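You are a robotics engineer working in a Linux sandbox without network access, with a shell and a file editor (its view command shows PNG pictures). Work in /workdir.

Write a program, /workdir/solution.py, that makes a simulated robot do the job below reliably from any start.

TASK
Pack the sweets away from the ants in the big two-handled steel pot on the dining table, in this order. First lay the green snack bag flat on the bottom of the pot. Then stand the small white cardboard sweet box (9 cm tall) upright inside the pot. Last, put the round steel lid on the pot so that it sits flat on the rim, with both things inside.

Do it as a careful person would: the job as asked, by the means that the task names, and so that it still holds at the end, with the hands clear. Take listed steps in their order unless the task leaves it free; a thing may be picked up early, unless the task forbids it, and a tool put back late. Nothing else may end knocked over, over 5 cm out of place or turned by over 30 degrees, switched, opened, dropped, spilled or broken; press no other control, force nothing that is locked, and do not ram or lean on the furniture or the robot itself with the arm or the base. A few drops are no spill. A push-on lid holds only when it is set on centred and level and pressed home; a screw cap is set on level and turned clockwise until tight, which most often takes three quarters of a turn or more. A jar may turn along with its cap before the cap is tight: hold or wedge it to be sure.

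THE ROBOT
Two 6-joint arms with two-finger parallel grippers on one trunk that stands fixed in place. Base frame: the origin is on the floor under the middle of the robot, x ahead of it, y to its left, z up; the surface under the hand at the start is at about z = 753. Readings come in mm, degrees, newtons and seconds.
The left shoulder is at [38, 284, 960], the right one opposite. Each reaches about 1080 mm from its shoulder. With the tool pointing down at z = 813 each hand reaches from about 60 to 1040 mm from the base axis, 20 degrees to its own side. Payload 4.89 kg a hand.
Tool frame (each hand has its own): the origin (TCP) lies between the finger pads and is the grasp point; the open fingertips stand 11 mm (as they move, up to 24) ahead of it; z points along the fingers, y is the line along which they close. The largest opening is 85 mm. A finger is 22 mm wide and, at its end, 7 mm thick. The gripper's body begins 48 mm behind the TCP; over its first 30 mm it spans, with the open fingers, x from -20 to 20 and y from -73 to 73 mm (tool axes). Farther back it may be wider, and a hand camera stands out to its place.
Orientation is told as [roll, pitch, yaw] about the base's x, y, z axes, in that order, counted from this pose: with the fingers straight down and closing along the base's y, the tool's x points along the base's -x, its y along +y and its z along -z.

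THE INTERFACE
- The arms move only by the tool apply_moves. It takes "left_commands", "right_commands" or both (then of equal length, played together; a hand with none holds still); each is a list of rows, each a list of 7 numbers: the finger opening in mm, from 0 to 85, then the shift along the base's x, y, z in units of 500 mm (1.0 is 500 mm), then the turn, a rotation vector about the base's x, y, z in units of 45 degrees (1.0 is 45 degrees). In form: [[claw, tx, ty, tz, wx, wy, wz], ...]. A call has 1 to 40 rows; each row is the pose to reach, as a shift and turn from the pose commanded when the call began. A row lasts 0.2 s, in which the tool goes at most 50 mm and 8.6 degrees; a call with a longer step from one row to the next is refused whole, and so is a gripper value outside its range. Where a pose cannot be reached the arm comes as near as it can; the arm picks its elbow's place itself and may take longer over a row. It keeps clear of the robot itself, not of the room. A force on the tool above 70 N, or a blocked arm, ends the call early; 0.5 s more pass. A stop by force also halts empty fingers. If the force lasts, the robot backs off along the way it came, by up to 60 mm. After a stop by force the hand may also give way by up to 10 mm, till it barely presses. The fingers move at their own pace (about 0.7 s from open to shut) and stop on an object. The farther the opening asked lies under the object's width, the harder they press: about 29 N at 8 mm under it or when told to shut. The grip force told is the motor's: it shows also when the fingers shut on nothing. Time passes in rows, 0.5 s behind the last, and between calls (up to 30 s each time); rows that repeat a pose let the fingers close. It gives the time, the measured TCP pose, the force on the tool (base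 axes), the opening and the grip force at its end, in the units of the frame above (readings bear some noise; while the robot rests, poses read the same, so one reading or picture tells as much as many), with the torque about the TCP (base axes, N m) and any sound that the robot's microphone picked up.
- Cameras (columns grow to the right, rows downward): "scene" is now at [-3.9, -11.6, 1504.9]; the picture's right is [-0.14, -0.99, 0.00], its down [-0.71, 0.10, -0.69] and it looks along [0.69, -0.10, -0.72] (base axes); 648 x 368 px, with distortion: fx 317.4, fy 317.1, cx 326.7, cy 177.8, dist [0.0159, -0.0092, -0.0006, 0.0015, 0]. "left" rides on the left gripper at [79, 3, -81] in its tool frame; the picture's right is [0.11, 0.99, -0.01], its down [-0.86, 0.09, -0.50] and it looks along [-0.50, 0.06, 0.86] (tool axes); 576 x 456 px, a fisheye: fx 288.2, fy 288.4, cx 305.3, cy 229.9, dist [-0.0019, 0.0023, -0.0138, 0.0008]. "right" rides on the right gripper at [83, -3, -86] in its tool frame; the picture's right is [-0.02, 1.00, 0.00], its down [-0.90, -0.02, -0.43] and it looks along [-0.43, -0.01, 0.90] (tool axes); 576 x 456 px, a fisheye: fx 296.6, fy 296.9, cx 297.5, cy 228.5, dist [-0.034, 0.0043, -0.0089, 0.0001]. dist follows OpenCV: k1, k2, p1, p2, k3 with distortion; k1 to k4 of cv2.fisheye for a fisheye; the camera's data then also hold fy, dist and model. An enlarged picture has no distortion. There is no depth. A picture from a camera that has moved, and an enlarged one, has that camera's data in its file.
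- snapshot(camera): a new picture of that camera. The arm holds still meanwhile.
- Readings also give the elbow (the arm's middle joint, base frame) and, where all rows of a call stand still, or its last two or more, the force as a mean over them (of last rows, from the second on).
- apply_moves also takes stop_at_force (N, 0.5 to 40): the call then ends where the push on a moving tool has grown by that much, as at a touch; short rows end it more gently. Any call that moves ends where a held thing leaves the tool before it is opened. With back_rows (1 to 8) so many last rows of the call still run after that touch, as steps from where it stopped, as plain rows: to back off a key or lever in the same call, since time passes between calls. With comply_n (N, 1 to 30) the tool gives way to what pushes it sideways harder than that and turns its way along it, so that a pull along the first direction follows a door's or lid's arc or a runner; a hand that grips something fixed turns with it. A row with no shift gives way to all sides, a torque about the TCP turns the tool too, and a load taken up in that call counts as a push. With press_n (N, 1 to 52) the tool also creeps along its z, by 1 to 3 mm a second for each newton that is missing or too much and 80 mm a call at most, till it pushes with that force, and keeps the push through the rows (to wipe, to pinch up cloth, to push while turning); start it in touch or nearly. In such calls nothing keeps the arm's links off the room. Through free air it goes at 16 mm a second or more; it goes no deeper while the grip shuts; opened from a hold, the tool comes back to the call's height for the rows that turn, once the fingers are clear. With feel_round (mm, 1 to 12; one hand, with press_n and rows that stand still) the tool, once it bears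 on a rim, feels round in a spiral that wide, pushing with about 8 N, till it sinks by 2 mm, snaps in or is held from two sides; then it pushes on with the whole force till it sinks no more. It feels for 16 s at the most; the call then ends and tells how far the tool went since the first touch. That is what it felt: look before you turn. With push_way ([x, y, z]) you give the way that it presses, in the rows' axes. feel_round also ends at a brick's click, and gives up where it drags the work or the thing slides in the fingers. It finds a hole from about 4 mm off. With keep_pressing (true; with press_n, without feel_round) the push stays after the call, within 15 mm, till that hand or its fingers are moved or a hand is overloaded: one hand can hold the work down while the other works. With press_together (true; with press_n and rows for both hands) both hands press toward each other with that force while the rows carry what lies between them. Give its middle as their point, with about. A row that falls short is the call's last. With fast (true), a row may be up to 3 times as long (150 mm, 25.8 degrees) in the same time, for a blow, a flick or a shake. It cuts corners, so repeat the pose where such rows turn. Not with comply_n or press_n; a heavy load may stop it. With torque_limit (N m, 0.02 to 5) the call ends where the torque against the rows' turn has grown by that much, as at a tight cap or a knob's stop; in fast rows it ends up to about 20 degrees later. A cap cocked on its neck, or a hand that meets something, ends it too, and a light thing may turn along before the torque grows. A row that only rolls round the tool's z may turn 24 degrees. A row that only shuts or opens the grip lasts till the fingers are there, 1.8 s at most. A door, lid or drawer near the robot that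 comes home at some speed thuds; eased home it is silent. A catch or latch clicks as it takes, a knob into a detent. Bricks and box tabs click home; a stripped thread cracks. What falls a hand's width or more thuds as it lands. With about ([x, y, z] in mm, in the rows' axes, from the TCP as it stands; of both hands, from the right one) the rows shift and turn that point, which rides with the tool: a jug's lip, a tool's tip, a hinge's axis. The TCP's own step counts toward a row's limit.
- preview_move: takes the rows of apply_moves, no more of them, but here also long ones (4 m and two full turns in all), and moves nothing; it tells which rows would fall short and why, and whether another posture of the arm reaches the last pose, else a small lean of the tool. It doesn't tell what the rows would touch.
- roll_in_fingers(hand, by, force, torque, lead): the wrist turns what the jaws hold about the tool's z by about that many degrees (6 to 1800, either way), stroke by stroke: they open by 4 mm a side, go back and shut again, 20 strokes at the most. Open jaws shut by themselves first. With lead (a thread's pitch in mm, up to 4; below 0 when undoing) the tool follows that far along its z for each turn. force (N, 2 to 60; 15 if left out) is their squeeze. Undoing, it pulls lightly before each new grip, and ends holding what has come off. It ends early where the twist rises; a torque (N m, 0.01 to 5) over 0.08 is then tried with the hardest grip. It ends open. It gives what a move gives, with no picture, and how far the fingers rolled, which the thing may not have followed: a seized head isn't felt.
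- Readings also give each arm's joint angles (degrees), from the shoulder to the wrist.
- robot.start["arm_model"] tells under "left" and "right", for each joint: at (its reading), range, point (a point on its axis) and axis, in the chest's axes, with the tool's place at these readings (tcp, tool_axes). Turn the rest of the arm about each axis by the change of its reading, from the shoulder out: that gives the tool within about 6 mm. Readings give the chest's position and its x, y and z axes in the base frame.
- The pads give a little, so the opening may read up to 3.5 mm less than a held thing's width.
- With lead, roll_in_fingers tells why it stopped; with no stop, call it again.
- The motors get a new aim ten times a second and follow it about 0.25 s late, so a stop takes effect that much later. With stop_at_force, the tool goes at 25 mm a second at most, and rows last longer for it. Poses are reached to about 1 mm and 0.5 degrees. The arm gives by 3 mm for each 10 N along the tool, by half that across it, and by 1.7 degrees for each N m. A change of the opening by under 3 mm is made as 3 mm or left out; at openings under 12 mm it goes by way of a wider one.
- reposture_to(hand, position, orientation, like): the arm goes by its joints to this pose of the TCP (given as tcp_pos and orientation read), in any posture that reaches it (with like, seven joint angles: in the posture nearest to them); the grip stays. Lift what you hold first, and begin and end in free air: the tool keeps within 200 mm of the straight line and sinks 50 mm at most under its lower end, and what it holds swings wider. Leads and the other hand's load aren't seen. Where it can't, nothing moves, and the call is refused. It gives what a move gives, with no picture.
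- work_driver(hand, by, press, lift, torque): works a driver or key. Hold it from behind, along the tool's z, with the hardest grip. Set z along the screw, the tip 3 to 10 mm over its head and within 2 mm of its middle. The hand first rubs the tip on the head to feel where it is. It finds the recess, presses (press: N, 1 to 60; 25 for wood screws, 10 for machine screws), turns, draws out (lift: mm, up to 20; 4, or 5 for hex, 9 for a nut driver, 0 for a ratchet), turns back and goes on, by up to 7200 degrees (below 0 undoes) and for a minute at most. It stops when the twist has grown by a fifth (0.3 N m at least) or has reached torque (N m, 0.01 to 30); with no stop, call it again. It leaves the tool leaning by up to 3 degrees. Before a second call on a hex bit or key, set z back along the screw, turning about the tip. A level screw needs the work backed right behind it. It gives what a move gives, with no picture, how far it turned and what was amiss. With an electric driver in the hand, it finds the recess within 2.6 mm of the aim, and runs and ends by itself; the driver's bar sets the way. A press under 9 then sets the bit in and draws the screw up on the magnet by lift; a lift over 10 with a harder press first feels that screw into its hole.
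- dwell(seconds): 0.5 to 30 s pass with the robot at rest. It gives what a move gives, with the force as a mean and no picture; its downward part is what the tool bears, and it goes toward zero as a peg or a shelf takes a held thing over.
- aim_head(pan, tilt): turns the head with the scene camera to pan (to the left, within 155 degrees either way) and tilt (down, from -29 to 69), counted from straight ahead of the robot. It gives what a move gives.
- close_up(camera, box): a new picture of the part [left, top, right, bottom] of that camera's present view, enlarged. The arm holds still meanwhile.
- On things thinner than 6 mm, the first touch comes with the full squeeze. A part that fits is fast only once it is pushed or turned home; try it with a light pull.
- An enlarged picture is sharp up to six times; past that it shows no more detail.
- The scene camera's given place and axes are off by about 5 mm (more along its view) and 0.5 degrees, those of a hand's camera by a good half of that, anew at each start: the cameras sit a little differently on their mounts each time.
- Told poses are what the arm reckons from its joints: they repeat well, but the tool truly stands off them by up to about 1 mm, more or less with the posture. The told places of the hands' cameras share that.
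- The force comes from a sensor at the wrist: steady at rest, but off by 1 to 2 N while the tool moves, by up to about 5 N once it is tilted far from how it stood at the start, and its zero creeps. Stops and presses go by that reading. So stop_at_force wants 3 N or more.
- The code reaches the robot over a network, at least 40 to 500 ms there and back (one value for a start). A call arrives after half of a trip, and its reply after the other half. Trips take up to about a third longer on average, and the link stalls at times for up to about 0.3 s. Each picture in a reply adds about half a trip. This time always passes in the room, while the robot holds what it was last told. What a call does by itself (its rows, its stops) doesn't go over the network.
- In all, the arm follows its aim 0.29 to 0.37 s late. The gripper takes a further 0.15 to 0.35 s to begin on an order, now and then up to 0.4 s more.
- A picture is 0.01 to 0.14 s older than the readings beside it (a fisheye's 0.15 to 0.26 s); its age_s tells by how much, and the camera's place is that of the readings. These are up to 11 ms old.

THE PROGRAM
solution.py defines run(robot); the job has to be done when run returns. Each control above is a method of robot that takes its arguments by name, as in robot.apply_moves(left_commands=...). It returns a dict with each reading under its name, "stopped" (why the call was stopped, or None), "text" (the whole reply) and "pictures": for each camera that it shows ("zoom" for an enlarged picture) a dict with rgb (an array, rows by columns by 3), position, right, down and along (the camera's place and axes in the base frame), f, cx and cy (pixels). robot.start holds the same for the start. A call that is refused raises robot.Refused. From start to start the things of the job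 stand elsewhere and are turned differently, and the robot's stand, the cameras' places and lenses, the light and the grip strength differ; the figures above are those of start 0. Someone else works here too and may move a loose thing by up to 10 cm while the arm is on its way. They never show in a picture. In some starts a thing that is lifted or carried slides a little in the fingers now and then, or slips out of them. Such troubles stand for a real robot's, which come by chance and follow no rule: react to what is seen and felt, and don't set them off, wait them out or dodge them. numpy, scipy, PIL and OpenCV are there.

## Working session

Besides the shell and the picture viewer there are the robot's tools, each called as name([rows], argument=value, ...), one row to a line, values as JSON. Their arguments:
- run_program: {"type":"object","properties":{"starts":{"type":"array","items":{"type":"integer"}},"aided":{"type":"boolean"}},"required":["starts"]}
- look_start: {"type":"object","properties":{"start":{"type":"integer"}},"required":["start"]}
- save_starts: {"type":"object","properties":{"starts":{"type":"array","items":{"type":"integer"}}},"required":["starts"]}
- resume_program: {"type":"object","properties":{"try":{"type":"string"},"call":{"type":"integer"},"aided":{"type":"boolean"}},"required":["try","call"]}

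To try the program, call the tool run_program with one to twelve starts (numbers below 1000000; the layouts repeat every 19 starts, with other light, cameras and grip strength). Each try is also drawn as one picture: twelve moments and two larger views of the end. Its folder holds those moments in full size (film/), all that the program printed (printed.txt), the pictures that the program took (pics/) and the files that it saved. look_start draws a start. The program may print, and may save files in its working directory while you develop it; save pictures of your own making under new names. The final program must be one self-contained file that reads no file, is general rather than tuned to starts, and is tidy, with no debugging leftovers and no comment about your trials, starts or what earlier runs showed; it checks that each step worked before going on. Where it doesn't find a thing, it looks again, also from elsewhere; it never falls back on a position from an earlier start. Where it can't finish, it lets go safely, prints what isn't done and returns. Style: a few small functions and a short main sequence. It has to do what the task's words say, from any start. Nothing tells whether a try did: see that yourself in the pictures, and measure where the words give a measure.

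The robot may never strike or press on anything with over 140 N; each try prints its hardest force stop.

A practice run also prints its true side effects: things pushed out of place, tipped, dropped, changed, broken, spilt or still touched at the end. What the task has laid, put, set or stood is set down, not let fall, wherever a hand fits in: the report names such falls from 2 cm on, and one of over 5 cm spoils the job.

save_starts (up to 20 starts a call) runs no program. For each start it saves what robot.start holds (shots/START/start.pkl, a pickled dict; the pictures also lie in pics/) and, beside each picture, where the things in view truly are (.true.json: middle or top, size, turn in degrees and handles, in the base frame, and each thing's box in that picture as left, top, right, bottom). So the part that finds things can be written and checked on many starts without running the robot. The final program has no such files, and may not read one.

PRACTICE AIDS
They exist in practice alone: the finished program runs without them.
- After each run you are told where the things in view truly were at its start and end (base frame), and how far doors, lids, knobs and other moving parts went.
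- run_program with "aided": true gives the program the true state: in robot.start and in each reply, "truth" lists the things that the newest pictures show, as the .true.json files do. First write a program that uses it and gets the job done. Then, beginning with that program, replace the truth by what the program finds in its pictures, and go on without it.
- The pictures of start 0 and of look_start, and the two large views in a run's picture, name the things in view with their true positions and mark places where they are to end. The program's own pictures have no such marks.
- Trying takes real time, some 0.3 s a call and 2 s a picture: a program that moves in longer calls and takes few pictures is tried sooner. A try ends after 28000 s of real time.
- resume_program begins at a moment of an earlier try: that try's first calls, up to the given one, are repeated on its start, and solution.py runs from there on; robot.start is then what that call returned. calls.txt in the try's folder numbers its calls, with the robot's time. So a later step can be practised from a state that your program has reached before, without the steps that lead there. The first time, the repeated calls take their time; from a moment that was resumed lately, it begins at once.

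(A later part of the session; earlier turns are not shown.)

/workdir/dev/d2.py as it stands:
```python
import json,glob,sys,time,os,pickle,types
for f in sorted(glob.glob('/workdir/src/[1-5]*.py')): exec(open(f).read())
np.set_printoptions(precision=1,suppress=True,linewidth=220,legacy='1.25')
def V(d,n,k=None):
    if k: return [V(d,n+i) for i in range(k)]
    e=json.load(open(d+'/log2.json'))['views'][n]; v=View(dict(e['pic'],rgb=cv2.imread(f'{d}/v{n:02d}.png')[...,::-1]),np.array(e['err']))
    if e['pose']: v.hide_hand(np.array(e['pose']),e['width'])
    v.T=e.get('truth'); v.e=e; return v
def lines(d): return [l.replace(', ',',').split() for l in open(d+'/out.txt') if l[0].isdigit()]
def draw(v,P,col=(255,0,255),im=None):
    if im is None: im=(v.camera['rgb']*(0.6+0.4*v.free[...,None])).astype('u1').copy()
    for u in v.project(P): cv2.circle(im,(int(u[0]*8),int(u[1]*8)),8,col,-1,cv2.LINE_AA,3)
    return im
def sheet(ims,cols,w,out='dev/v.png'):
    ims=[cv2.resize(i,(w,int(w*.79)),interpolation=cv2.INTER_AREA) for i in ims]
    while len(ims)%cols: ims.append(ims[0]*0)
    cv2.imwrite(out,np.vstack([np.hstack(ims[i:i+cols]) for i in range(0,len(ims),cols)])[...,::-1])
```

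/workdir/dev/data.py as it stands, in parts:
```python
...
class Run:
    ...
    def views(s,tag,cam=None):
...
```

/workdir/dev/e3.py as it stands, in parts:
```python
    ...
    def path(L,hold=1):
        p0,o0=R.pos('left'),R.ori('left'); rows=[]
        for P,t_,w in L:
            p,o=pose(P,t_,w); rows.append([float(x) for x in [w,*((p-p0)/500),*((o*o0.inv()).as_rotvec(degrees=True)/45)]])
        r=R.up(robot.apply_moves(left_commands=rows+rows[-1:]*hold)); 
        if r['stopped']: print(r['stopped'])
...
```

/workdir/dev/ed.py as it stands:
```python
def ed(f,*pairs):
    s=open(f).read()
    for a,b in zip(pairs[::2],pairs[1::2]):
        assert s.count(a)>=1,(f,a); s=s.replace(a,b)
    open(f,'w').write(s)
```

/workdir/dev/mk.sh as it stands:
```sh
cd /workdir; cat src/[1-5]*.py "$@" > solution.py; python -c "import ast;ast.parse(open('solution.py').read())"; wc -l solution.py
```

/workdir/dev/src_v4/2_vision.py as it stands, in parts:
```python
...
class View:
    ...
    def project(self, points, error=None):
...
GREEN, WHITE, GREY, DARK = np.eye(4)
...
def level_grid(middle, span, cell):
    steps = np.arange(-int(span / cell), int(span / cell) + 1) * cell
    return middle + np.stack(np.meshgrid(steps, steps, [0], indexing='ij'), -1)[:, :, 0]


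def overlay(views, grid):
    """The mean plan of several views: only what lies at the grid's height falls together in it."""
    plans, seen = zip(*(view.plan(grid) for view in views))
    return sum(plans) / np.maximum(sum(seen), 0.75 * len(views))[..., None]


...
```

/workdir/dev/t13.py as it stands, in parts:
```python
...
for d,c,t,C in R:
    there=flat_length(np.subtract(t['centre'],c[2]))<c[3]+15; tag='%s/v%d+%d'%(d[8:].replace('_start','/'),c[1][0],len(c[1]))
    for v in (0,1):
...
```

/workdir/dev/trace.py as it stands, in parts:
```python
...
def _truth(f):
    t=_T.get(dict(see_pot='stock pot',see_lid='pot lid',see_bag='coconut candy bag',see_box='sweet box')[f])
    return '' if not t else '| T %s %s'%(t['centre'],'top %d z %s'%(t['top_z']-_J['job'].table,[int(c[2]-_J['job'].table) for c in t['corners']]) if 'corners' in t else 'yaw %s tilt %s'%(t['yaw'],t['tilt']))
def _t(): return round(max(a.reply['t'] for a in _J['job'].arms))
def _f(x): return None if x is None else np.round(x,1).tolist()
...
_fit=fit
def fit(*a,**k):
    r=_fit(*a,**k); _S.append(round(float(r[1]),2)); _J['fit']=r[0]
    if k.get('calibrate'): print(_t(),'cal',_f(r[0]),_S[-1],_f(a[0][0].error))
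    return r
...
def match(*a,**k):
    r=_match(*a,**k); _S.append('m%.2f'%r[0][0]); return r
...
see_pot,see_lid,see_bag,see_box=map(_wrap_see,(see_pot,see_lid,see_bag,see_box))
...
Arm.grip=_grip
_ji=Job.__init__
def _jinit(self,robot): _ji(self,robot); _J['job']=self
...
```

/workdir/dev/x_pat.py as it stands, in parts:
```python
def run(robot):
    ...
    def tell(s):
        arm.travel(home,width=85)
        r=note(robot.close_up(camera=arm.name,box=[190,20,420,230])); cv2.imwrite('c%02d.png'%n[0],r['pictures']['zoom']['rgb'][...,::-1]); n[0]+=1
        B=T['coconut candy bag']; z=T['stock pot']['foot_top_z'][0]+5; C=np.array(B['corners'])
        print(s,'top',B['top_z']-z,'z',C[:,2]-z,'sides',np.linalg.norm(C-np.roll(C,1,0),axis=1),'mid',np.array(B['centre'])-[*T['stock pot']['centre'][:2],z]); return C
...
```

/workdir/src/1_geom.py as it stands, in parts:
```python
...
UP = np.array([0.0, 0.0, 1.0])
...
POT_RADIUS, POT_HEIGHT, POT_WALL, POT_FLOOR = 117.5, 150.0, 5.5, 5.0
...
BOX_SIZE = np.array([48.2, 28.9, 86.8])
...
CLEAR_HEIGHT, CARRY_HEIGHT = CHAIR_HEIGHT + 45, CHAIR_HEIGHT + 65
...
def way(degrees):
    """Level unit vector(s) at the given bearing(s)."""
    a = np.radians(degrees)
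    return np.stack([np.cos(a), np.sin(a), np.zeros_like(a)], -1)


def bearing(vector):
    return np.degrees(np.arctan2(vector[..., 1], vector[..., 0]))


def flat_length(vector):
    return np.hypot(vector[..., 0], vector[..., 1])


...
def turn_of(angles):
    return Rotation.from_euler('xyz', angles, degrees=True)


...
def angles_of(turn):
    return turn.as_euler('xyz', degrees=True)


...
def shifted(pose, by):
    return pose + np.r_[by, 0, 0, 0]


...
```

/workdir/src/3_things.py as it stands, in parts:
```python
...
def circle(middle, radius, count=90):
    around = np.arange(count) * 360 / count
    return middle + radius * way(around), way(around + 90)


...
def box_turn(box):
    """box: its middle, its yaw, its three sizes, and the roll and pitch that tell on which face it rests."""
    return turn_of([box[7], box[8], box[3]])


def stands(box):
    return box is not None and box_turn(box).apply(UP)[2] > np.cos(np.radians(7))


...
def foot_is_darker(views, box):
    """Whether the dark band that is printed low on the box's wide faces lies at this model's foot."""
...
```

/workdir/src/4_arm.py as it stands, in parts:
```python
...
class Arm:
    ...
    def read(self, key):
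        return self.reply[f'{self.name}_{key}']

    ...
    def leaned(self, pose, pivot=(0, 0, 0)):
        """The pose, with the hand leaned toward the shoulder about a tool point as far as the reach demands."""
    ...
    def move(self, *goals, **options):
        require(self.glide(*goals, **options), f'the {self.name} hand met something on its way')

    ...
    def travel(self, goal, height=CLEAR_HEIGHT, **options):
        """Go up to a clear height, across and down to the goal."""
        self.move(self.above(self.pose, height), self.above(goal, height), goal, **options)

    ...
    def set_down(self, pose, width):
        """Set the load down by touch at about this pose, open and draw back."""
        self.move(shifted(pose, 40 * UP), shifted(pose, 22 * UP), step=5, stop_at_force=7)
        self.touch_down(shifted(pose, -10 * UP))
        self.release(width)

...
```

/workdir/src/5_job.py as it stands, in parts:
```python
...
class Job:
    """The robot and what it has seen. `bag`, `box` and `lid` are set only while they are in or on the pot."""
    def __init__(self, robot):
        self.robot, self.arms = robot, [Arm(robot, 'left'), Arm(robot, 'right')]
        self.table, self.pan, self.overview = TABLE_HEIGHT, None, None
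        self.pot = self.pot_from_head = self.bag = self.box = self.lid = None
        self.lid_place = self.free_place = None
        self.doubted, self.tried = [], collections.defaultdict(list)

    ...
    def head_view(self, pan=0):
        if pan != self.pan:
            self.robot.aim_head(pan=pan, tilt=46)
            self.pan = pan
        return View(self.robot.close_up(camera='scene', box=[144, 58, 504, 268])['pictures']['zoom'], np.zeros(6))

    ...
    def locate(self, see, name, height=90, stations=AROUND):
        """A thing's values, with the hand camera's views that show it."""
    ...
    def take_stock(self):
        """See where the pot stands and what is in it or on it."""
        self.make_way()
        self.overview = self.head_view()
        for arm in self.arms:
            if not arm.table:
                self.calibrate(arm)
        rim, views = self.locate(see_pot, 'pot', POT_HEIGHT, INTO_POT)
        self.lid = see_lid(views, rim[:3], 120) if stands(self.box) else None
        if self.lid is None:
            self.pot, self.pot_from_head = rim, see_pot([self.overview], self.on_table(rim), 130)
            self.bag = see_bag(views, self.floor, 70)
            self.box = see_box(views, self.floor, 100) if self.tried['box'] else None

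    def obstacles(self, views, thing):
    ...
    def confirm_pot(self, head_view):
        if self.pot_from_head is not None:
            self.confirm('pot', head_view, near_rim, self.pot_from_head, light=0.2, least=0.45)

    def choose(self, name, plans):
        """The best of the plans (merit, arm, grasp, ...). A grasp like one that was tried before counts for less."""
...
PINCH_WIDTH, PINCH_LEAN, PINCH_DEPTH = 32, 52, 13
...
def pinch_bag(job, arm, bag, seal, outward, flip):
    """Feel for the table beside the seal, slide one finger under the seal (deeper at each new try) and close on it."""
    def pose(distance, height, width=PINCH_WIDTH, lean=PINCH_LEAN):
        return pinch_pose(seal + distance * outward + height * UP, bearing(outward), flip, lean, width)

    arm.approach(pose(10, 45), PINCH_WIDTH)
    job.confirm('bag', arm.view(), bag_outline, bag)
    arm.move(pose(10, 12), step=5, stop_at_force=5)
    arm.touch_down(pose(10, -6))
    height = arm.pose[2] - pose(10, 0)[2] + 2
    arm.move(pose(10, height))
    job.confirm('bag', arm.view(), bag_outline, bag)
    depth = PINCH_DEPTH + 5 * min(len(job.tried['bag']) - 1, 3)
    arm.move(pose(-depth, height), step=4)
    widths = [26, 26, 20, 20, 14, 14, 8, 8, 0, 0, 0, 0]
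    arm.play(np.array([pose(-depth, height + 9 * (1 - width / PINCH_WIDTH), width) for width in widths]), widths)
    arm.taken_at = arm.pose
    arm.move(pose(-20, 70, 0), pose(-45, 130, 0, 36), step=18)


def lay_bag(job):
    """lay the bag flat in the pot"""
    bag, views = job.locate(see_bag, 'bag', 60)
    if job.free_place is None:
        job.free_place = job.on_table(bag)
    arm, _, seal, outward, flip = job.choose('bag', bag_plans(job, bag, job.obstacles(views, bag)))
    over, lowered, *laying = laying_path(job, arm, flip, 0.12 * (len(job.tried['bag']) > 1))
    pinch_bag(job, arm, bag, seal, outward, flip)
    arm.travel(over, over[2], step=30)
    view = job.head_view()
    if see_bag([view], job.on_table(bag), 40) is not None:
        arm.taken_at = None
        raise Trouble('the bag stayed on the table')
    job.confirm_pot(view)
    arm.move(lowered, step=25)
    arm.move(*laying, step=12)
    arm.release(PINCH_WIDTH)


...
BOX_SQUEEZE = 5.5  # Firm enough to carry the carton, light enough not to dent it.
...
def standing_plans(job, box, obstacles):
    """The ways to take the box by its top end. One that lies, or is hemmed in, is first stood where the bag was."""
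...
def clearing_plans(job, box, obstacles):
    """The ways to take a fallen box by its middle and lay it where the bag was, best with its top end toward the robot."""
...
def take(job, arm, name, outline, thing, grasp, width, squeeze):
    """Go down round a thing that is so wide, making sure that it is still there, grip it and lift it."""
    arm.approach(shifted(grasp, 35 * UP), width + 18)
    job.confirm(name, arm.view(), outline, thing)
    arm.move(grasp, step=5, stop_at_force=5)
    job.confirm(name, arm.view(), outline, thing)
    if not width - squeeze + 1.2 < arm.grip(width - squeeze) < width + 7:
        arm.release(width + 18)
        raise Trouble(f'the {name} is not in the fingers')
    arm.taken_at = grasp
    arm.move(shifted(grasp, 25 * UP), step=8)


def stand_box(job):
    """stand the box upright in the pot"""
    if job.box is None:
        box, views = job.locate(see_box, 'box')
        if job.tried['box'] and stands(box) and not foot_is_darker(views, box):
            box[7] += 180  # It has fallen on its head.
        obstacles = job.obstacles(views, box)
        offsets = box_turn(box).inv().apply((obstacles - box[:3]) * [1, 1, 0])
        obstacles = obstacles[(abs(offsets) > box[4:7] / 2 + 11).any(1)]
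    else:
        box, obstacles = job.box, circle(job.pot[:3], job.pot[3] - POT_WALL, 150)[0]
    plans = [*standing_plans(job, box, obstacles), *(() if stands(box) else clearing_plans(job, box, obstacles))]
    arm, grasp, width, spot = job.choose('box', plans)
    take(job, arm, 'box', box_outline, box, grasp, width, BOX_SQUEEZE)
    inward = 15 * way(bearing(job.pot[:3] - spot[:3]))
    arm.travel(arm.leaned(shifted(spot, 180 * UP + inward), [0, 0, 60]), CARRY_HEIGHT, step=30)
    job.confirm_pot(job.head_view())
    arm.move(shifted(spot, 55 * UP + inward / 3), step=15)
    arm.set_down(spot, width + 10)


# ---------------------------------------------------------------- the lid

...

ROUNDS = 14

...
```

```bash
cd /workdir && sed -i 's/width - squeeze + 1.2 </width - squeeze + 1.8 </' src/5_job.py && sh dev/mk.sh dev/trace.py; cat > dev/sum2.py <<'EOF'
from d2 import *
for d in sys.argv[1:]:
    L=json.load(open(d+'/log2.json'))['views']; T={}
    for e in L: T.update(e.get('truth') or {})
    p=T['stock pot']; z=p['foot_top_z'][0]+5; B=T['coconut candy bag']; X=T['sweet box']; D=T['pot lid']; W=lines(d)
    g=[w for w in W if w[1]=='grip' and float(w[4])>3 and w[2]!='20.0']; pl=[w[3] for w in W if w[1:3]==['plan','box']]
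    print(d.split('start')[1],'bag top %d mid %d'%(B['top_z']-z,B['centre'][2]-z),'| box foot %d tilt %d r %d'%(X['foot_top_z'][0]-z,X['tilt'],flat_length(np.subtract(X['centre'],p['centre']))),'merit',*pl,'grip',*['%.1f/%s'%(min(np.array(X['size'])-float(w[2]),key=lambda v:abs(v-5)),w[4]) for w in g],'| lid off %.1f dz %d tilt %d'%(flat_length(np.subtract(D['centre'],p['centre'])),D['centre'][2]-p['centre'][2],D['tilt']),'minconf',min(float(w[5]) for w in W if w[1]=='unmoved' and w[4]=='True'))
EOF
```

```text
1026 solution.py
```

run_program(starts=[76,77,80,81,84,85,87,90,91,83,97,98], aided=true)

```text
start 76: the program ran to its end; ended at 294 s after 124 calls; force stops 0; side effects: none; picture: runs/040_start76/film.png
truly, at the start (base frame, mm): coconut candy bag middle [526.0, -121.0, 767.0]; sweet box middle [564.0, -243.0, 798.0], turned -96.0 degrees; pot lid middle [572.0, 138.0, 774.0], turned 72.0 degrees; stock pot middle [852.0, -3.0, 828.0], turned 73.0 degrees; vitamin tub middle [742.0, -351.0, 931.0], turned 133.0 degrees; tea box middle [492.0, -390.0, 795.0], turned 57.0 degrees; milk powder tin middle [746.0, -354.0, 831.0], turned 132.0 degrees; small glass middle [483.0, -463.0, 796.0], turned 76.0 degrees
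truly, at the end (base frame, mm): coconut candy bag middle [872.0, -4.0, 772.0]; pot lid middle [853.0, -3.0, 925.0], turned 53.0 degrees; stock pot middle [852.0, -3.0, 828.0], turned 73.0 degrees; small glass middle [483.0, -463.0, 796.0], turned 76.0 degrees; tea box middle [492.0, -390.0, 795.0], turned 57.0 degrees; vitamin tub middle [742.0, -351.0, 931.0], turned 133.0 degrees
Done.

start 77: the program ran to its end; ended at 307 s after 127 calls; force stops 0; side effects: none; picture: runs/040_start77/film.png
truly, at the start (base frame, mm): coconut candy bag middle [521.0, -56.0, 770.0]; sweet box middle [508.0, -229.0, 798.0], turned 106.0 degrees; pot lid middle [558.0, 191.0, 778.0], turned 83.0 degrees; stock pot middle [827.0, 100.0, 831.0], turned 105.0 degrees; vitamin tub middle [672.0, -245.0, 933.0], turned 105.0 degrees; milk powder tin middle [673.0, -250.0, 835.0], turned 105.0 degrees; tea glass middle [760.0, -123.0, 811.0], turned 82.0 degrees; tea box middle [507.0, -334.0, 796.0], turned 103.0 degrees; small glass middle [565.0, -402.0, 799.0], turned 53.0 degrees
truly, at the end (base frame, mm): pot lid middle [827.0, 99.0, 928.0], turned 85.0 degrees; stock pot middle [827.0, 100.0, 831.0], turned 105.0 degrees; tea box middle [507.0, -334.0, 796.0], turned 103.0 degrees; small glass middle [565.0, -402.0, 799.0], turned 53.0 degrees; vitamin tub middle [672.0, -245.0, 933.0], turned 105.0 degrees
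Done.

start 80: the program ran to its end; ended at 338 s after 127 calls; force stops 0; side effects: none; picture: runs/040_start80/film.png
truly, at the start (base frame, mm): coconut candy bag middle [577.0, -40.0, 757.0]; sweet box middle [564.0, -182.0, 785.0], turned 115.0 degrees; pot lid middle [587.0, 220.0, 765.0], turned 94.0 degrees; stock pot middle [871.0, 129.0, 818.0], turned 104.0 degrees; vitamin tub middle [722.0, -255.0, 918.0], turned 85.0 degrees; milk powder tin middle [722.0, -260.0, 820.0], turned 85.0 degrees; tea box middle [570.0, -316.0, 783.0], turned 104.0 degrees
truly, at the end (base frame, mm): pot lid middle [871.0, 128.0, 915.0], turned 96.0 degrees; stock pot middle [871.0, 129.0, 818.0], turned 104.0 degrees; small glass middle [578.0, -384.0, 786.0], turned 84.0 degrees
Done.

start 81: the program ran to its end; ended at 305 s after 124 calls; force stops 0; side effects: none; picture: runs/040_start81/film.png
truly, at the start (base frame, mm): coconut candy bag middle [566.0, -221.0, 767.0]; sweet box middle [581.0, -338.0, 796.0], turned -152.0 degrees; pot lid middle [634.0, 24.0, 775.0], turned 87.0 degrees; stock pot middle [889.0, -115.0, 828.0], turned 94.0 degrees; vitamin tub middle [747.0, -453.0, 933.0], turned 46.0 degrees; milk powder tin middle [743.0, -456.0, 832.0], turned 46.0 degrees; tea box middle [499.0, -487.0, 794.0], turned 76.0 degrees; tea glass middle [852.0, -345.0, 808.0], turned 63.0 degrees; small glass middle [494.0, -558.0, 796.0], turned 71.0 degrees
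truly, at the end (base frame, mm): coconut candy bag middle [905.0, -122.0, 773.0]; pot lid middle [890.0, -115.0, 925.0], turned 70.0 degrees; stock pot middle [889.0, -115.0, 828.0], turned 94.0 degrees; tea box middle [499.0, -487.0, 794.0], turned 76.0 degrees; small glass middle [494.0, -558.0, 796.0], turned 71.0 degrees; vitamin tub middle [747.0, -453.0, 933.0], turned 46.0 degrees
Done.

start 84: the program ran to its end; ended at 309 s after 124 calls; force stops 0; side effects: none; picture: runs/040_start84/film.png
truly, at the start (base frame, mm): coconut candy bag middle [550.0, -181.0, 757.0]; sweet box middle [522.0, -331.0, 787.0], turned -94.0 degrees; pot lid middle [580.0, 76.0, 764.0], turned 78.0 degrees; stock pot middle [864.0, -37.0, 818.0], turned 110.0 degrees; vitamin tub middle [724.0, -416.0, 926.0], turned 138.0 degrees; tea box middle [527.0, -451.0, 784.0], turned 98.0 degrees; milk powder tin middle [728.0, -419.0, 825.0], turned 138.0 degrees
truly, at the end (base frame, mm): coconut candy bag middle [869.0, -38.0, 761.0]; pot lid middle [866.0, -37.0, 915.0], turned 60.0 degrees; stock pot middle [864.0, -37.0, 818.0], turned 110.0 degrees; vitamin tub middle [724.0, -416.0, 926.0], turned 138.0 degrees; tea box middle [527.0, -451.0, 784.0], turned 98.0 degrees; small glass middle [530.0, -525.0, 786.0], turned 80.0 degrees
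Done.

start 85: the program ran to its end; ended at 354 s after 127 calls; force stops 0; side effects: none; picture: runs/040_start85/film.png
truly, at the start (base frame, mm): coconut candy bag middle [576.0, -86.0, 773.0]; sweet box middle [561.0, -249.0, 802.0], turned -110.0 degrees; pot lid middle [593.0, 168.0, 781.0], turned 114.0 degrees; stock pot middle [898.0, 76.0, 835.0], turned 89.0 degrees; vitamin tub middle [736.0, -306.0, 943.0], turned 53.0 degrees; tea box middle [563.0, -351.0, 800.0], turned 120.0 degrees; milk powder tin middle [733.0, -310.0, 841.0], turned 53.0 degrees; small glass middle [571.0, -430.0, 802.0], turned 82.0 degrees
truly, at the end (base frame, mm): pot lid middle [897.0, 75.0, 931.0], turned 113.0 degrees; stock pot middle [898.0, 76.0, 835.0], turned 89.0 degrees; small glass middle [571.0, -430.0, 802.0], turned 82.0 degrees; tea box middle [563.0, -351.0, 800.0], turned 120.0 degrees; vitamin tub middle [736.0, -306.0, 943.0], turned 53.0 degrees
Done.

start 87: the program ran to its end; ended at 311 s after 124 calls; force stops 0; side effects: none; picture: runs/040_start87/film.png
truly, at the start (base frame, mm): coconut candy bag middle [483.0, -240.0, 770.0]; sweet box middle [519.0, -444.0, 801.0], turned 101.0 degrees; pot lid middle [552.0, 5.0, 777.0], turned 90.0 degrees; stock pot middle [813.0, -151.0, 831.0], turned 94.0 degrees; vitamin tub middle [654.0, -500.0, 932.0], turned 41.0 degrees; milk powder tin middle [650.0, -503.0, 834.0], turned 40.0 degrees; tea box middle [415.0, -511.0, 798.0], turned 87.0 degrees; tea glass middle [752.0, -364.0, 811.0], turned 68.0 degrees; small glass middle [413.0, -577.0, 798.0], turned 72.0 degrees; omelette plate middle [848.0, -500.0, 770.0], turned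 85.0 degrees
truly, at the end (base frame, mm): coconut candy bag middle [833.0, -146.0, 775.0]; pot lid middle [812.0, -151.0, 927.0], turned 69.0 degrees; stock pot middle [813.0, -151.0, 831.0], turned 94.0 degrees; vitamin tub middle [654.0, -500.0, 932.0], turned 41.0 degrees; tea box middle [415.0, -511.0, 798.0], turned 87.0 degrees; small glass middle [413.0, -577.0, 798.0], turned 72.0 degrees; milk powder tin middle [650.0, -503.0, 834.0], turned 40.0 degrees
Done.

start 90: the program ran to its end; ended at 304 s after 127 calls; force stops 0; side effects: none; picture: runs/040_start90/film.png
truly, at the start (base frame, mm): coconut candy bag middle [493.0, -21.0, 765.0]; sweet box middle [548.0, -168.0, 796.0], turned -97.0 degrees; pot lid middle [511.0, 235.0, 773.0], turned 101.0 degrees; stock pot middle [815.0, 142.0, 826.0], turned 95.0 degrees; vitamin tub middle [648.0, -240.0, 931.0], turned 92.0 degrees; milk powder tin middle [649.0, -245.0, 831.0], turned 92.0 degrees; tea box middle [483.0, -298.0, 793.0], turned 118.0 degrees; small glass middle [517.0, -361.0, 794.0], turned 63.0 degrees; tea glass middle [787.0, -92.0, 806.0], turned 55.0 degrees
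truly, at the end (base frame, mm): pot lid middle [814.0, 141.0, 923.0], turned 103.0 degrees; stock pot middle [815.0, 142.0, 826.0], turned 95.0 degrees; vitamin tub middle [648.0, -240.0, 931.0], turned 92.0 degrees; small glass middle [517.0, -361.0, 794.0], turned 63.0 degrees; tea box middle [483.0, -298.0, 793.0], turned 118.0 degrees
Done.

start 91: the program ran to its end; ended at 312 s after 127 calls; force stops 0; side effects: none; picture: runs/040_start91/film.png
truly, at the start (base frame, mm): coconut candy bag middle [554.0, -130.0, 759.0]; sweet box middle [569.0, -303.0, 789.0], turned -141.0 degrees; pot lid middle [592.0, 121.0, 767.0], turned 86.0 degrees; stock pot middle [850.0, 25.0, 820.0], turned 100.0 degrees; vitamin tub middle [710.0, -345.0, 922.0], turned 62.0 degrees; milk powder tin middle [708.0, -350.0, 824.0], turned 62.0 degrees; tea box middle [542.0, -405.0, 787.0], turned 109.0 degrees; small glass middle [574.0, -473.0, 788.0], turned 80.0 degrees
truly, at the end (base frame, mm): pot lid middle [850.0, 24.0, 917.0], turned 90.0 degrees; stock pot middle [850.0, 25.0, 820.0], turned 100.0 degrees; vitamin tub middle [710.0, -345.0, 922.0], turned 62.0 degrees; tea box middle [542.0, -405.0, 787.0], turned 109.0 degrees; small glass middle [574.0, -473.0, 788.0], turned 80.0 degrees
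Done.

start 83: the program ran to its end; ended at 792 s after 291 calls; force stops 0; side effects: none; picture: runs/040_start83/film.png
truly, at the start (base frame, mm): coconut candy bag middle [484.0, -205.0, 770.0]; sweet box middle [460.0, -342.0, 800.0], turned -74.0 degrees; pot lid middle [531.0, 47.0, 778.0], turned 79.0 degrees; stock pot middle [806.0, -58.0, 831.0], turned 98.0 degrees; vitamin tub middle [594.0, -426.0, 936.0], turned 138.0 degrees; milk powder tin middle [598.0, -429.0, 836.0], turned 138.0 degrees; tea glass middle [761.0, -313.0, 811.0], turned 125.0 degrees; tea box middle [450.0, -483.0, 798.0], turned 94.0 degrees; small glass middle [476.0, -548.0, 799.0], turned 107.0 degrees; omelette plate middle [879.0, -416.0, 770.0], turned 92.0 degrees
truly, at the end (base frame, mm): coconut candy bag middle [822.0, -66.0, 776.0]; sweet box middle [821.0, 21.0, 805.0], turned 170.0 degrees; pot lid middle [808.0, -58.0, 928.0], turned 57.0 degrees; stock pot middle [808.0, -57.0, 831.0], turned 98.0 degrees; vitamin tub middle [596.0, -427.0, 936.0], turned 138.0 degrees; tea box middle [450.0, -483.0, 798.0], turned 94.0 degrees; milk powder tin middle [599.0, -430.0, 836.0], turned 138.0 degrees; small glass middle [476.0, -548.0, 799.0], turned 107.0 degrees
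Trouble: the load slipped out of the fingers.
Trouble: the load slipped out of the fingers.
Trouble: the load slipped out of the fingers.
Done.

start 97: the program ran to its end; ended at 319 s after 127 calls; force stops 0; side effects: none; picture: runs/040_start97/film.png
truly, at the start (base frame, mm): coconut candy bag middle [518.0, -111.0, 760.0]; sweet box middle [598.0, -200.0, 791.0], turned 27.0 degrees; pot lid middle [542.0, 142.0, 768.0], turned 111.0 degrees; stock pot middle [826.0, 51.0, 821.0], turned 108.0 degrees; vitamin tub middle [741.0, -358.0, 922.0], turned 49.0 degrees; tea box middle [497.0, -385.0, 789.0], turned 78.0 degrees; milk powder tin middle [738.0, -362.0, 824.0], turned 48.0 degrees; tea glass middle [726.0, -195.0, 801.0], turned 108.0 degrees; small glass middle [502.0, -455.0, 789.0], turned 81.0 degrees
truly, at the end (base frame, mm): pot lid middle [826.0, 51.0, 918.0], turned 115.0 degrees; stock pot middle [826.0, 51.0, 821.0], turned 108.0 degrees; small glass middle [502.0, -455.0, 789.0], turned 81.0 degrees; tea box middle [497.0, -385.0, 789.0], turned 78.0 degrees; vitamin tub middle [741.0, -358.0, 922.0], turned 49.0 degrees
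Done.

start 98: the program ran to its end; ended at 377 s after 161 calls; force stops 0; side effects: none; picture: runs/040_start98/film.png
truly, at the start (base frame, mm): coconut candy bag middle [479.0, -9.0, 770.0]; sweet box middle [458.0, -116.0, 799.0], turned 163.0 degrees; pot lid middle [507.0, 264.0, 778.0], turned 95.0 degrees; stock pot middle [781.0, 158.0, 831.0], turned 99.0 degrees; vitamin tub middle [638.0, -179.0, 928.0], turned 145.0 degrees; milk powder tin middle [642.0, -182.0, 833.0], turned 144.0 degrees; tea glass middle [739.0, -69.0, 811.0], turned 82.0 degrees; tea box middle [471.0, -284.0, 796.0], turned 112.0 degrees; small glass middle [477.0, -353.0, 799.0], turned 83.0 degrees
truly, at the end (base frame, mm): coconut candy bag middle [793.0, 149.0, 777.0]; stock pot top [781.0, 158.0, 761.0], turned 99.0 degrees; sweet box middle [783.0, 236.0, 804.0], turned 178.0 degrees; pot lid middle [507.0, 264.0, 778.0], turned 95.0 degrees; stock pot middle [781.0, 158.0, 831.0], turned 99.0 degrees; small glass middle [477.0, -353.0, 799.0], turned 83.0 degrees; tea box middle [471.0, -284.0, 796.0], turned 112.0 degrees
Trouble: the box was not found.
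Not done: stand the box upright in the pot; put the lid flat on the pot's rim
```

```bash
cd /workdir/dev; python sum2.py ../runs/040_*; cd ..; grep "see_box.*+3\|plan box" runs/040_start98/out.txt | cut -c1-200;  grep "plan \| grip \|STOP\|Trouble\|see_box.*| T\|heard" runs/040_start83/out.txt | grep -v "None m" | sed 's/see_box \(v[^ ]*\) .*| T/see \1 T/' | cut -c1-110; cd dev; python - <<'EOF'
from d2 import *
ims=[]
for v in V('../runs/040_start98',31,3):
    t=v.T['sweet box']; u=v.project(np.array(t['centre'])); ims.append(cv2.resize(cv2.getRectSubPix(np.ascontiguousarray(v.camera['rgb']),(200,158),tuple(u)),(500,395),interpolation=cv2.INTER_CUBIC))
sheet(ims,3,500,'v.png')
EOF
```

```text
76 bag top 28 mid 14 | box foot 0 tilt 0 r 83 merit 13.1 grip 5.7/19.8 | lid off 1.0 dz 97 tilt 0 minconf 0.84
77 bag top 36 mid 16 | box foot 0 tilt 0 r 74 merit 15.2 grip 5.9/17.4 | lid off 1.0 dz 97 tilt 0 minconf 0.83
80 bag top 34 mid 16 | box foot 0 tilt 0 r 80 merit 13.5 grip 4.9/14.6 | lid off 1.0 dz 97 tilt 0 minconf 0.79
81 bag top 32 mid 15 | box foot 0 tilt 0 r 78 merit 14.1 grip 5.7/13.9 | lid off 1.0 dz 97 tilt 0 minconf 0.87
83 bag top 29 mid 15 | box foot 0 tilt 0 r 79 merit 15.3 -7.7 0.6 0.7 -8.4 0.6 15.5 grip 5.7/13.8 5.6/14.5 5.2/11.6 5.1/11.7 5.8/14.0 5.1/11.8 5.9/14.1 | lid off 1.0 dz 97 tilt 0 minconf 0.85
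84 bag top 39 mid 13 | box foot 0 tilt 0 r 83 merit 12.4 grip 5.9/16.5 | lid off 2.0 dz 97 tilt 0 minconf 0.87
85 bag top 38 mid 16 | box foot 0 tilt 0 r 76 merit 14.8 grip 5.0/19.9 | lid off 1.4 dz 96 tilt 0 minconf 0.85
87 bag top 27 mid 14 | box foot 0 tilt 0 r 80 merit 14.1 grip 6.3/12.2 | lid off 1.0 dz 96 tilt 0 minconf 0.68
90 bag top 37 mid 14 | box foot 0 tilt 0 r 83 merit 13.6 grip 5.2/21.2 | lid off 1.4 dz 97 tilt 0 minconf 0.83
91 bag top 28 mid 14 | box foot 0 tilt 0 r 81 merit 15.2 grip 5.6/20.2 | lid off 1.0 dz 97 tilt 0 minconf 0.85
97 bag top 28 mid 14 | box foot 0 tilt 0 r 79 merit 13.2 grip 5.9/24.0 | lid off 0.0 dz 97 tilt 0 minconf 0.85
98 bag top 35 mid 16 | box foot 0 tilt 0 r 78 merit 15.3 grip 5.1/14.9 | lid off 293.8 dz -53 tilt 0 minconf 0.79
183 plan box 15.3 left [456, -122, 843, 0, 24, -107] 47 [783, 229, 850, 0, 24, -92]
244 see_box v31+3 None m0.93 0.28 0.46 m0.82 0.49 0.51 m1.18 0.39 0.37 | T [783.0, 236.0, 804.0] yaw 178.0 tilt 0
77 plan bag 68.3 right [481, -118, 790, -52, 0, 2] [481, -137, 757] [0, 1, 0] 1
98 STOP right left [0.7, 0.4, 10.0] [0.2, -1.3, 3.1] 
100 STOP right left [0.3, 1.0, 9.6] [0.3, -1.9, 3.7] 
124 grip 32 31.5 0.0
158 see v23+4 T [460.0, -342.0, 800.0] yaw -74.0 tilt 0
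158 plan box 15.3 right [455, -345, 845, 0, -24, 16] 49 [819, 15, 851, 0, -24, 80]
181 grip 43.3 48.1 13.8
186 STOP right left [-362.3, -344.8, -44.8] [-0.4, -2.0, 0.3] stopped in row 5 (right hand): the held thing le
Trouble: the load slipped out of the fingers.
218 see v33+4 T [525.0, -364.0, 771.0] yaw -120.0 tilt 90
218 plan box -7.7 right [518, -361, 786, 0, 31, 150] 49 [491, -208, 788, 0, 30, -23]
248 grip 43.4 48.1 14.5
269 STOP right left [0.5, -0.0, 21.3] [0.0, 1.9, 0.6] 
271 STOP right left [0.4, 0.1, 20.9] [0.1, 1.5, 0.1] 
273 grip 58.9 59.1 0.1
309 see v44+4 T [481.0, -204.0, 771.0] yaw 67.0 tilt 90
309 plan box 0.6 right [441, -188, 778, 0, 47, 158] 49 [474, -201, 844, 0, -45, -23]
339 grip 43.8 48.1 11.6
343 STOP right left [-46.0, 7.1, -25.4] [0.1, -2.8, 0.3] stopped in row 7 (right hand): the held thing left th
343 ['heard: thud']
Trouble: the load slipped out of the fingers.
379 see v54+4 T [493.0, -203.0, 771.0] yaw 52.0 tilt 90
379 plan box 0.7 right [460, -177, 778, -1, 46, 142] 49 [474, -201, 844, 0, -45, -23]
408 grip 43.9 48.3 11.7
415 STOP right left [-13.1, 8.6, 49.4] [-0.6, -2.7, 0.6] stopped in row 23 (right hand): the held thing left t
415 ['heard: thud']
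Trouble: the load slipped out of the fingers.
448 see v64+4 T [678.0, -150.0, 771.0] yaw -55.0 tilt 90
460 plan box -8.4 left [658, -165, 787, 0, 27, -145] 49 [507, -215, 788, 0, 30, -23]
482 grip 43.2 48.1 14.0
504 STOP left left [-0.1, 0.3, 8.5] [0.4, -0.1, -0.5] 
506 STOP left left [-0.1, 0.3, 8.5] [0.2, 0.3, 0.8] 
507 grip 58.7 59.1 0.0
545 see v75+4 T [482.0, -204.0, 771.0] yaw 67.0 tilt 90
545 plan box 0.6 right [445, -188, 780, 0, 36, 156] 49 [473, -201, 842, 0, -55, -23]
574 grip 43.9 48.1 11.8
597 STOP right left [-0.1, -0.1, 7.6] [0.0, -3.3, 2.5] 
598 STOP right left [-0.1, -0.1, 7.6] [-0.2, -3.3, 2.4] 
600 grip 59.4 59.1 0.1
636 see v86+4 T [483.0, -206.0, 800.0] yaw -113.0 tilt 0
636 plan box 15.5 right [490, -209, 845, 0, 24, -24] 49 [820, 15, 851, 0, 24, -100]
661 grip 43.1 48.1 14.1
679 STOP right left [0.4, 0.5, 18.1] [-0.4, 0.4, 1.0] 
680 STOP right left [0.3, 0.5, 18.0] [-0.1, 0.0, 1.0] 
682 grip 58.6 59.1 0.1
703 see v94+3 T [821.0, 21.0, 805.0] yaw 170.0 tilt 0
728 plan lid 1 right [532, 46, 802, -1, 0, 45] [807, -57, 953, 0, 0, 26]
747 grip 20.0 31.5 24.0
762 STOP right left [0.1, -0.4, 16.0] [0.3, 0.3, -1.8] 
764 STOP right left [0.1, -0.4, 16.0] [0.1, 0.5, -2.1] 
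766 grip 70 69.9 0.0
```

View /workdir/dev/v.png

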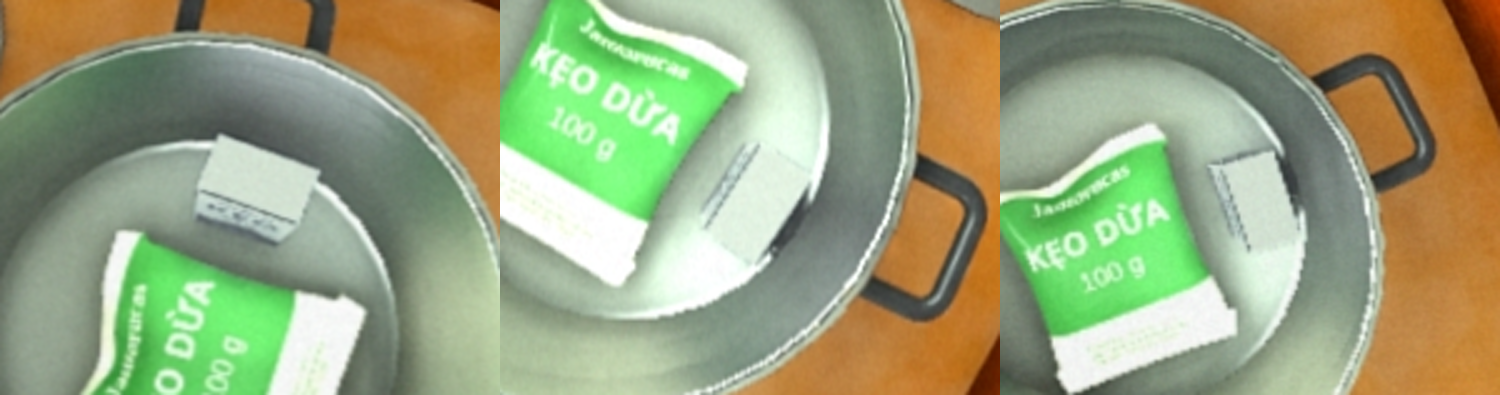

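```bash
cd /workdir/dev; cat > t14.py <<'EOF'
from d2 import *
from multiprocessing import Pool
cv2.setNumThreads(1)
def cands(views, near, span):
    def shape(x, y):
        distance = np.maximum(abs(x) - length / 2, abs(y) - width / 2)
        return distance, [(distance < -2, tint), ((distance > 4) & (distance < 14), ring)]
    out=[]; length,width,height=BOX_SIZE; tint,ring=0.5*GREY-0.5*DARK,0*GREY
    for score, top, yaw in match(views, near + height * UP, span, shape, range(0, 180, 10), extent=45, count=4):
        guess = np.r_[top - height / 2 * UP, yaw, BOX_SIZE, 0, 0]
        box, support = fit(views, box_outline, guess, [10, 10, 1, 15, 1, 0.7, 2, 1, 1], (5, 4, 3, 2))
        t=overlay(views,level_grid(box[:3]+box[6]/2*UP,9,3))[2:-2,2:-2,2:].mean((0,1))
        out.append([score,support,*t,*box])
    return np.array(out)
def one(a):
    d,c=a; views=V(d,c[1][0],len(c[1])); return d,c,views[-1].T.get('sweet box'),cands(views,np.array(c[2]),c[3])
J=[]
for d in sorted(glob.glob('../runs/02[79]_*')+glob.glob('../runs/0[34]0_*')):
    L=json.load(open(d+'/log2.json')); seen=set()
    for c in L['calls']:
        t=(L['views'][c[1][-1]].get('truth') or {}).get('sweet box')
        if c[0]=='see_bag' and len(c[1])==3 and c[1][0]==20: c=['see_box',c[1],c[2],100]
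        if c[0]=='see_box' and len(c[1])>1 and t and (len(c[1]),*t['centre']) not in seen: seen.add((len(c[1]),*t['centre'])); J.append((d,c))
print(len(J))
with Pool(2) as p: pickle.dump(p.map(one,J),open('box2.pkl','wb'))
EOF
time timeout 570 python t14.py; cat > t15.py <<'EOF'
from d2 import *
np.set_printoptions(precision=2)
R=pickle.load(open('box2.pkl','rb')); T={3:[],4:[]};F={3:[],4:[]}
for d,c,t,C in R:
    there=flat_length(np.subtract(t['centre'],c[2]))<c[3]+15 and t['tilt']%180==0; tag='%s/v%d+%d'%(d[8:].replace('_start','/'),c[1][0],len(c[1]))
    ok=(np.linalg.norm(C[:,6:9]-t['centre'],axis=1)<8)&there
    if there and (not ok[0] or 'start98' in d): print(tag,ok,C[:,:2].ravel())
    T[len(c[1])]+=list(C[ok][:1,:6]); F[len(c[1])]+=list(C[~ok][:,:6])
for n in (3,4):
    t,f=np.array(T[n]),np.array(F[n]); print(n,len(t),len(f),'score sup green white grey dark'); print(t[np.argsort(t[:,0]+t[:,1])[:5]],t.min(0)); print(f[np.argsort(-f[:,1])[:5]]); print(f[np.argsort(-f[:,0]-f[:,1])[:3]])
EOF
python t15.py
```

```text
136
040/98/v23+4 [ True False False False] [1.21 0.94 0.62 0.12 0.58 0.14 0.57 0.11]
040/98/v31+3 [False False  True False] [0.97 0.3  0.95 0.46 0.95 0.77 0.82 0.35]
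3 34 310 score sup green white grey dark
[[0.95 0.77 0.   1.   1.   0.  ]
 [1.24 0.66 0.   1.   1.   0.  ]
 [1.26 0.75 0.   1.   1.   0.  ]
 [1.14 0.88 0.   1.   1.   0.  ]
 [1.19 0.84 0.   1.   1.   0.  ]] [0.95 0.66 0.   1.   1.   0.  ]
[[0.9  0.7  0.   0.96 1.   0.  ]
 [0.87 0.59 0.   1.   1.   0.  ]
 [0.92 0.59 0.   1.   1.   0.  ]
 [0.9  0.58 0.   1.   1.   0.  ]
 [0.86 0.56 0.   1.   1.   0.  ]]
[[0.9  0.7  0.   0.96 1.   0.  ]
 [0.92 0.59 0.   1.   1.   0.  ]
 [0.9  0.58 0.   1.   1.   0.  ]]
4 41 159 score sup green white grey dark
[[1.23 0.79 0.   1.   1.   0.  ]
 [1.21 0.88 0.   1.   1.   0.  ]
 [1.2  0.89 0.   1.   1.   0.  ]
 [1.23 0.89 0.   1.   1.   0.  ]
 [1.23 0.89 0.   1.   1.   0.  ]] [1.2  0.79 0.   1.   1.   0.  ]
[[0.98 0.81 0.   0.55 1.   0.02]
 [0.73 0.8  0.   0.31 1.   0.18]
 [0.98 0.79 0.   0.59 1.   0.  ]
 [0.68 0.79 0.   0.57 1.   0.  ]
 [0.78 0.79 0.   0.64 1.   0.  ]]
[[0.98 0.81 0.   0.55 1.   0.02]
 [0.98 0.79 0.   0.59 1.   0.  ]
 [0.96 0.78 0.   0.66 1.   0.  ]]
real	3m12.175s
user	6m13.906s
sys	0m2.785s
```

```bash
cd /workdir && cat > /tmp/e.py <<'EOF'
import sys,re; sys.path.insert(0,'dev')
from ed import ed
ed('src/5_job.py',
'''            self.box = see_box(views, self.floor, 100) if self.tried['box'] else None
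''','''            self.box = self.box_in_pot(views) if self.tried['box'] else None

    def box_in_pot(self, views):
        """In the shade the box is as grey as the steel; then its edges alone must show it where it was set down."""
        box = see_box(views, self.floor, 100)
        if box is not None or self.box_as_set is None:
            return box
        box, support = fit(views, box_outline, self.box_as_set, [5, 5, 1, 8, 0.3, 0.3, 0.3, 2, 2], (7, 5, 3, 2))
        return box if support > 0.55 else None
''',
"self.lid_place = self.free_place = None","self.lid_place = self.free_place = self.box_as_set = None",
"self.doubted, self.tried = [], collections.defaultdict(list)","self.doubted, self.tried, self.pinches = [], collections.defaultdict(list), 0",
"    depth = PINCH_DEPTH + 5 * min(len(job.tried['bag']) - 1, 3)\n","    depth = PINCH_DEPTH + 5 * min(job.pinches, 3)\n    job.pinches += 1\n",
"0.12 * (len(job.tried['bag']) > 1)","0.12 * (job.pinches > 0)",
"ROUNDS = 14","ROUNDS = 22")
s=open('src/5_job.py').read()
a=s.index('def stand_box'); b=s.index('# ---------------------------------------------------------------- the lid')
s=s[:a]+'''def find_box(job):
    """The box, in the pot or on the table, and the obstacles round it."""
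    if job.box is not None:
        return job.box, circle(job.pot[:3], job.pot[3] - POT_WALL, 150)[0]
    box, views = job.locate(see_box, 'box')
    if job.tried['box'] and stands(box) and not foot_is_darker(views, box):
        box[7] += 180  # It has fallen on its head.
    obstacles = job.obstacles(views, box)
    offsets = box_turn(box).inv().apply((obstacles - box[:3]) * [1, 1, 0])
    return box, obstacles[(abs(offsets) > box[4:7] / 2 + 11).any(1)]


def stood_up(box, grasp, spot):
    """The values of a box that was taken at one pose and stood at another."""
    carry = turn_of(spot[3:]) * turn_of(grasp[3:]).inv()
    return np.r_[spot[:3] + carry.apply(box[:3] - grasp[:3]), angles_of(carry * box_turn(box))[2], box[4:7], 0, 0]


def stand_box(job):
    """stand the box upright in the pot"""
    box, obstacles = find_box(job)
    plans = [*standing_plans(job, box, obstacles), *(() if stands(box) else clearing_plans(job, box, obstacles))]
    arm, grasp, width, spot = job.choose('box', plans)
    job.box_as_set = None
    take(job, arm, 'box', box_outline, box, grasp, width, BOX_SQUEEZE)
    if flat_length(spot[:3] - job.pot[:3]) < POT_RADIUS:
        inward = 15 * way(bearing(job.pot[:3] - spot[:3]))
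        arm.travel(arm.leaned(shifted(spot, 180 * UP + inward), [0, 0, 60]), CARRY_HEIGHT, step=30)
        job.confirm_pot(job.head_view())
        arm.move(shifted(spot, 55 * UP + inward / 3), step=15)
        job.box_as_set = stood_up(box, grasp, spot)
    else:
        arm.travel(shifted(spot, 55 * UP), CARRY_HEIGHT if flat_length(spot - grasp) > 80 else job.table + 150, step=30)
    arm.set_down(spot, width + 10)


'''+s[b:]
open('src/5_job.py','w').write(s)
ed('dev/trace.py',"_ji=Job.__init__","""_bip=Job.box_in_pot
def _bip2(self,views):
    if self.box_as_set is not None:
        b,s=_fit(views,box_outline,self.box_as_set,[5, 5, 1, 8, 0.3, 0.3, 0.3, 2, 2], (7, 5, 3, 2)); print(_t(),'as_set',round(s,2),_f(b-self.box_as_set))
    return _bip(self,views)
Job.box_in_pot=_bip2
_ji=Job.__init__""")
EOF
python /tmp/e.py; sh dev/mk.sh dev/trace.py; cd dev; cat > t16.py <<'EOF'
from d2 import *
o=[];n=[]
for d in sorted(glob.glob('../runs/0[34]0_*')+glob.glob('../runs/029_*')):
    W=lines(d); P=None
    for w in W:
        if w[1]=='see_box' and w[2].endswith('+3') and P is not None:
            views=V(d,int(w[2][1:-2]),3); t=views[-1].T.get('sweet box'); b,s=fit(views,box_outline,P,[5, 5, 1, 8, 0.3, 0.3, 0.3, 2, 2], (7, 5, 3, 2))
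            if t and t['tilt']==0 and flat_length(t['centre']-P[:3])<12: o.append('%s:%.2f/%.0f/%.0f'%(d[-2:],s,flat_length(t['centre']-P[:3]),flat_length(t['centre']-b[:3])))
            else: n.append('%s:%.2f'%(d[-2:],s))
            n.append('%.2f'%fit(V(d,20,3),box_outline,P,[5, 5, 1, 8, 0.3, 0.3, 0.3, 2, 2], (7, 5, 3, 2))[1]); P=None
        if w[1]=='see_box' and w[3]!='None': box=np.array(eval(w[3]))
        if w[1:3]==['plan','box'] and eval(w[7])[0]>680: P=stood_up(box,np.array(eval(w[5]),float),np.array(eval(w[7]),float))
print(*o); print(*n)
EOF
python t16.py; grep "unmoved" ../runs/040_start87/out.txt
```

```text
1056 solution.py
40:0.27/8/12 41:0.48/10/4 45:0.81/5/2 51:0.93/1/1 52:0.49/11/4 52:0.87/2/4 54:0.88/2/2 64:0.87/2/2 67:0.64/1/3 69:0.81/1/1 70:0.94/5/2 73:0.94/1/2 74:0.83/2/2 75:0.73/2/5 78:0.78/0/1 79:0.94/1/2 82:0.81/1/0 76:0.90/1/1 77:0.79/1/5 80:0.84/1/1 81:0.76/2/4 83:0.89/1/3 84:0.79/2/0 85:0.84/1/0 87:0.82/1/2 90:0.85/2/1 91:0.85/1/2 97:0.74/2/1 98:0.72/1/4
0.16 0.02 43:0.02 0.03 44:0.10 0.11 0.01 47:0.11 0.10 49:0.23 0.03 51:0.04 0.04 51:0.12 0.11 51:0.07 0.08 0.27 0.06 0.06 54:0.38 0.17 0.23 0.02 0.12 0.25 0.13 0.03 0.03 0.03 0.10 0.04 82:0.24 0.26 0.12 0.13 0.04 0.06 0.08 83:0.13 0.12 0.16 0.08 0.06 0.03 0.03 0.07 0.05 0.08
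88 unmoved bag_outline v16 True 0.97 [0.6, 1.3]
97 unmoved bag_outline v17 True 0.97 [-0.3, 1.5]
110 unmoved near_rim v18 True 0.89 [-0.5, 0.3]
175 unmoved box_outline v27 True 1.0 [-2.3, -0.8]
178 unmoved box_outline v28 True 0.68 [-3.5, 6.9]
191 unmoved near_rim v29 True 0.9 [-0.4, -0.3]
263 unmoved lid_outline v38 True 0.95 [-0.4, 0.4]
266 unmoved lid_outline v39 True 0.91 [-0.6, 0.5]
274 unmoved near_rim v40 True 0.96 [-0.9, -0.5]
```

```bash
cd /workdir && sed -i 's/return box if support > 0.55 else None/return box if support > 0.5 else None/' src/5_job.py && sh dev/mk.sh dev/trace.py
```

```text
1056 solution.py
```

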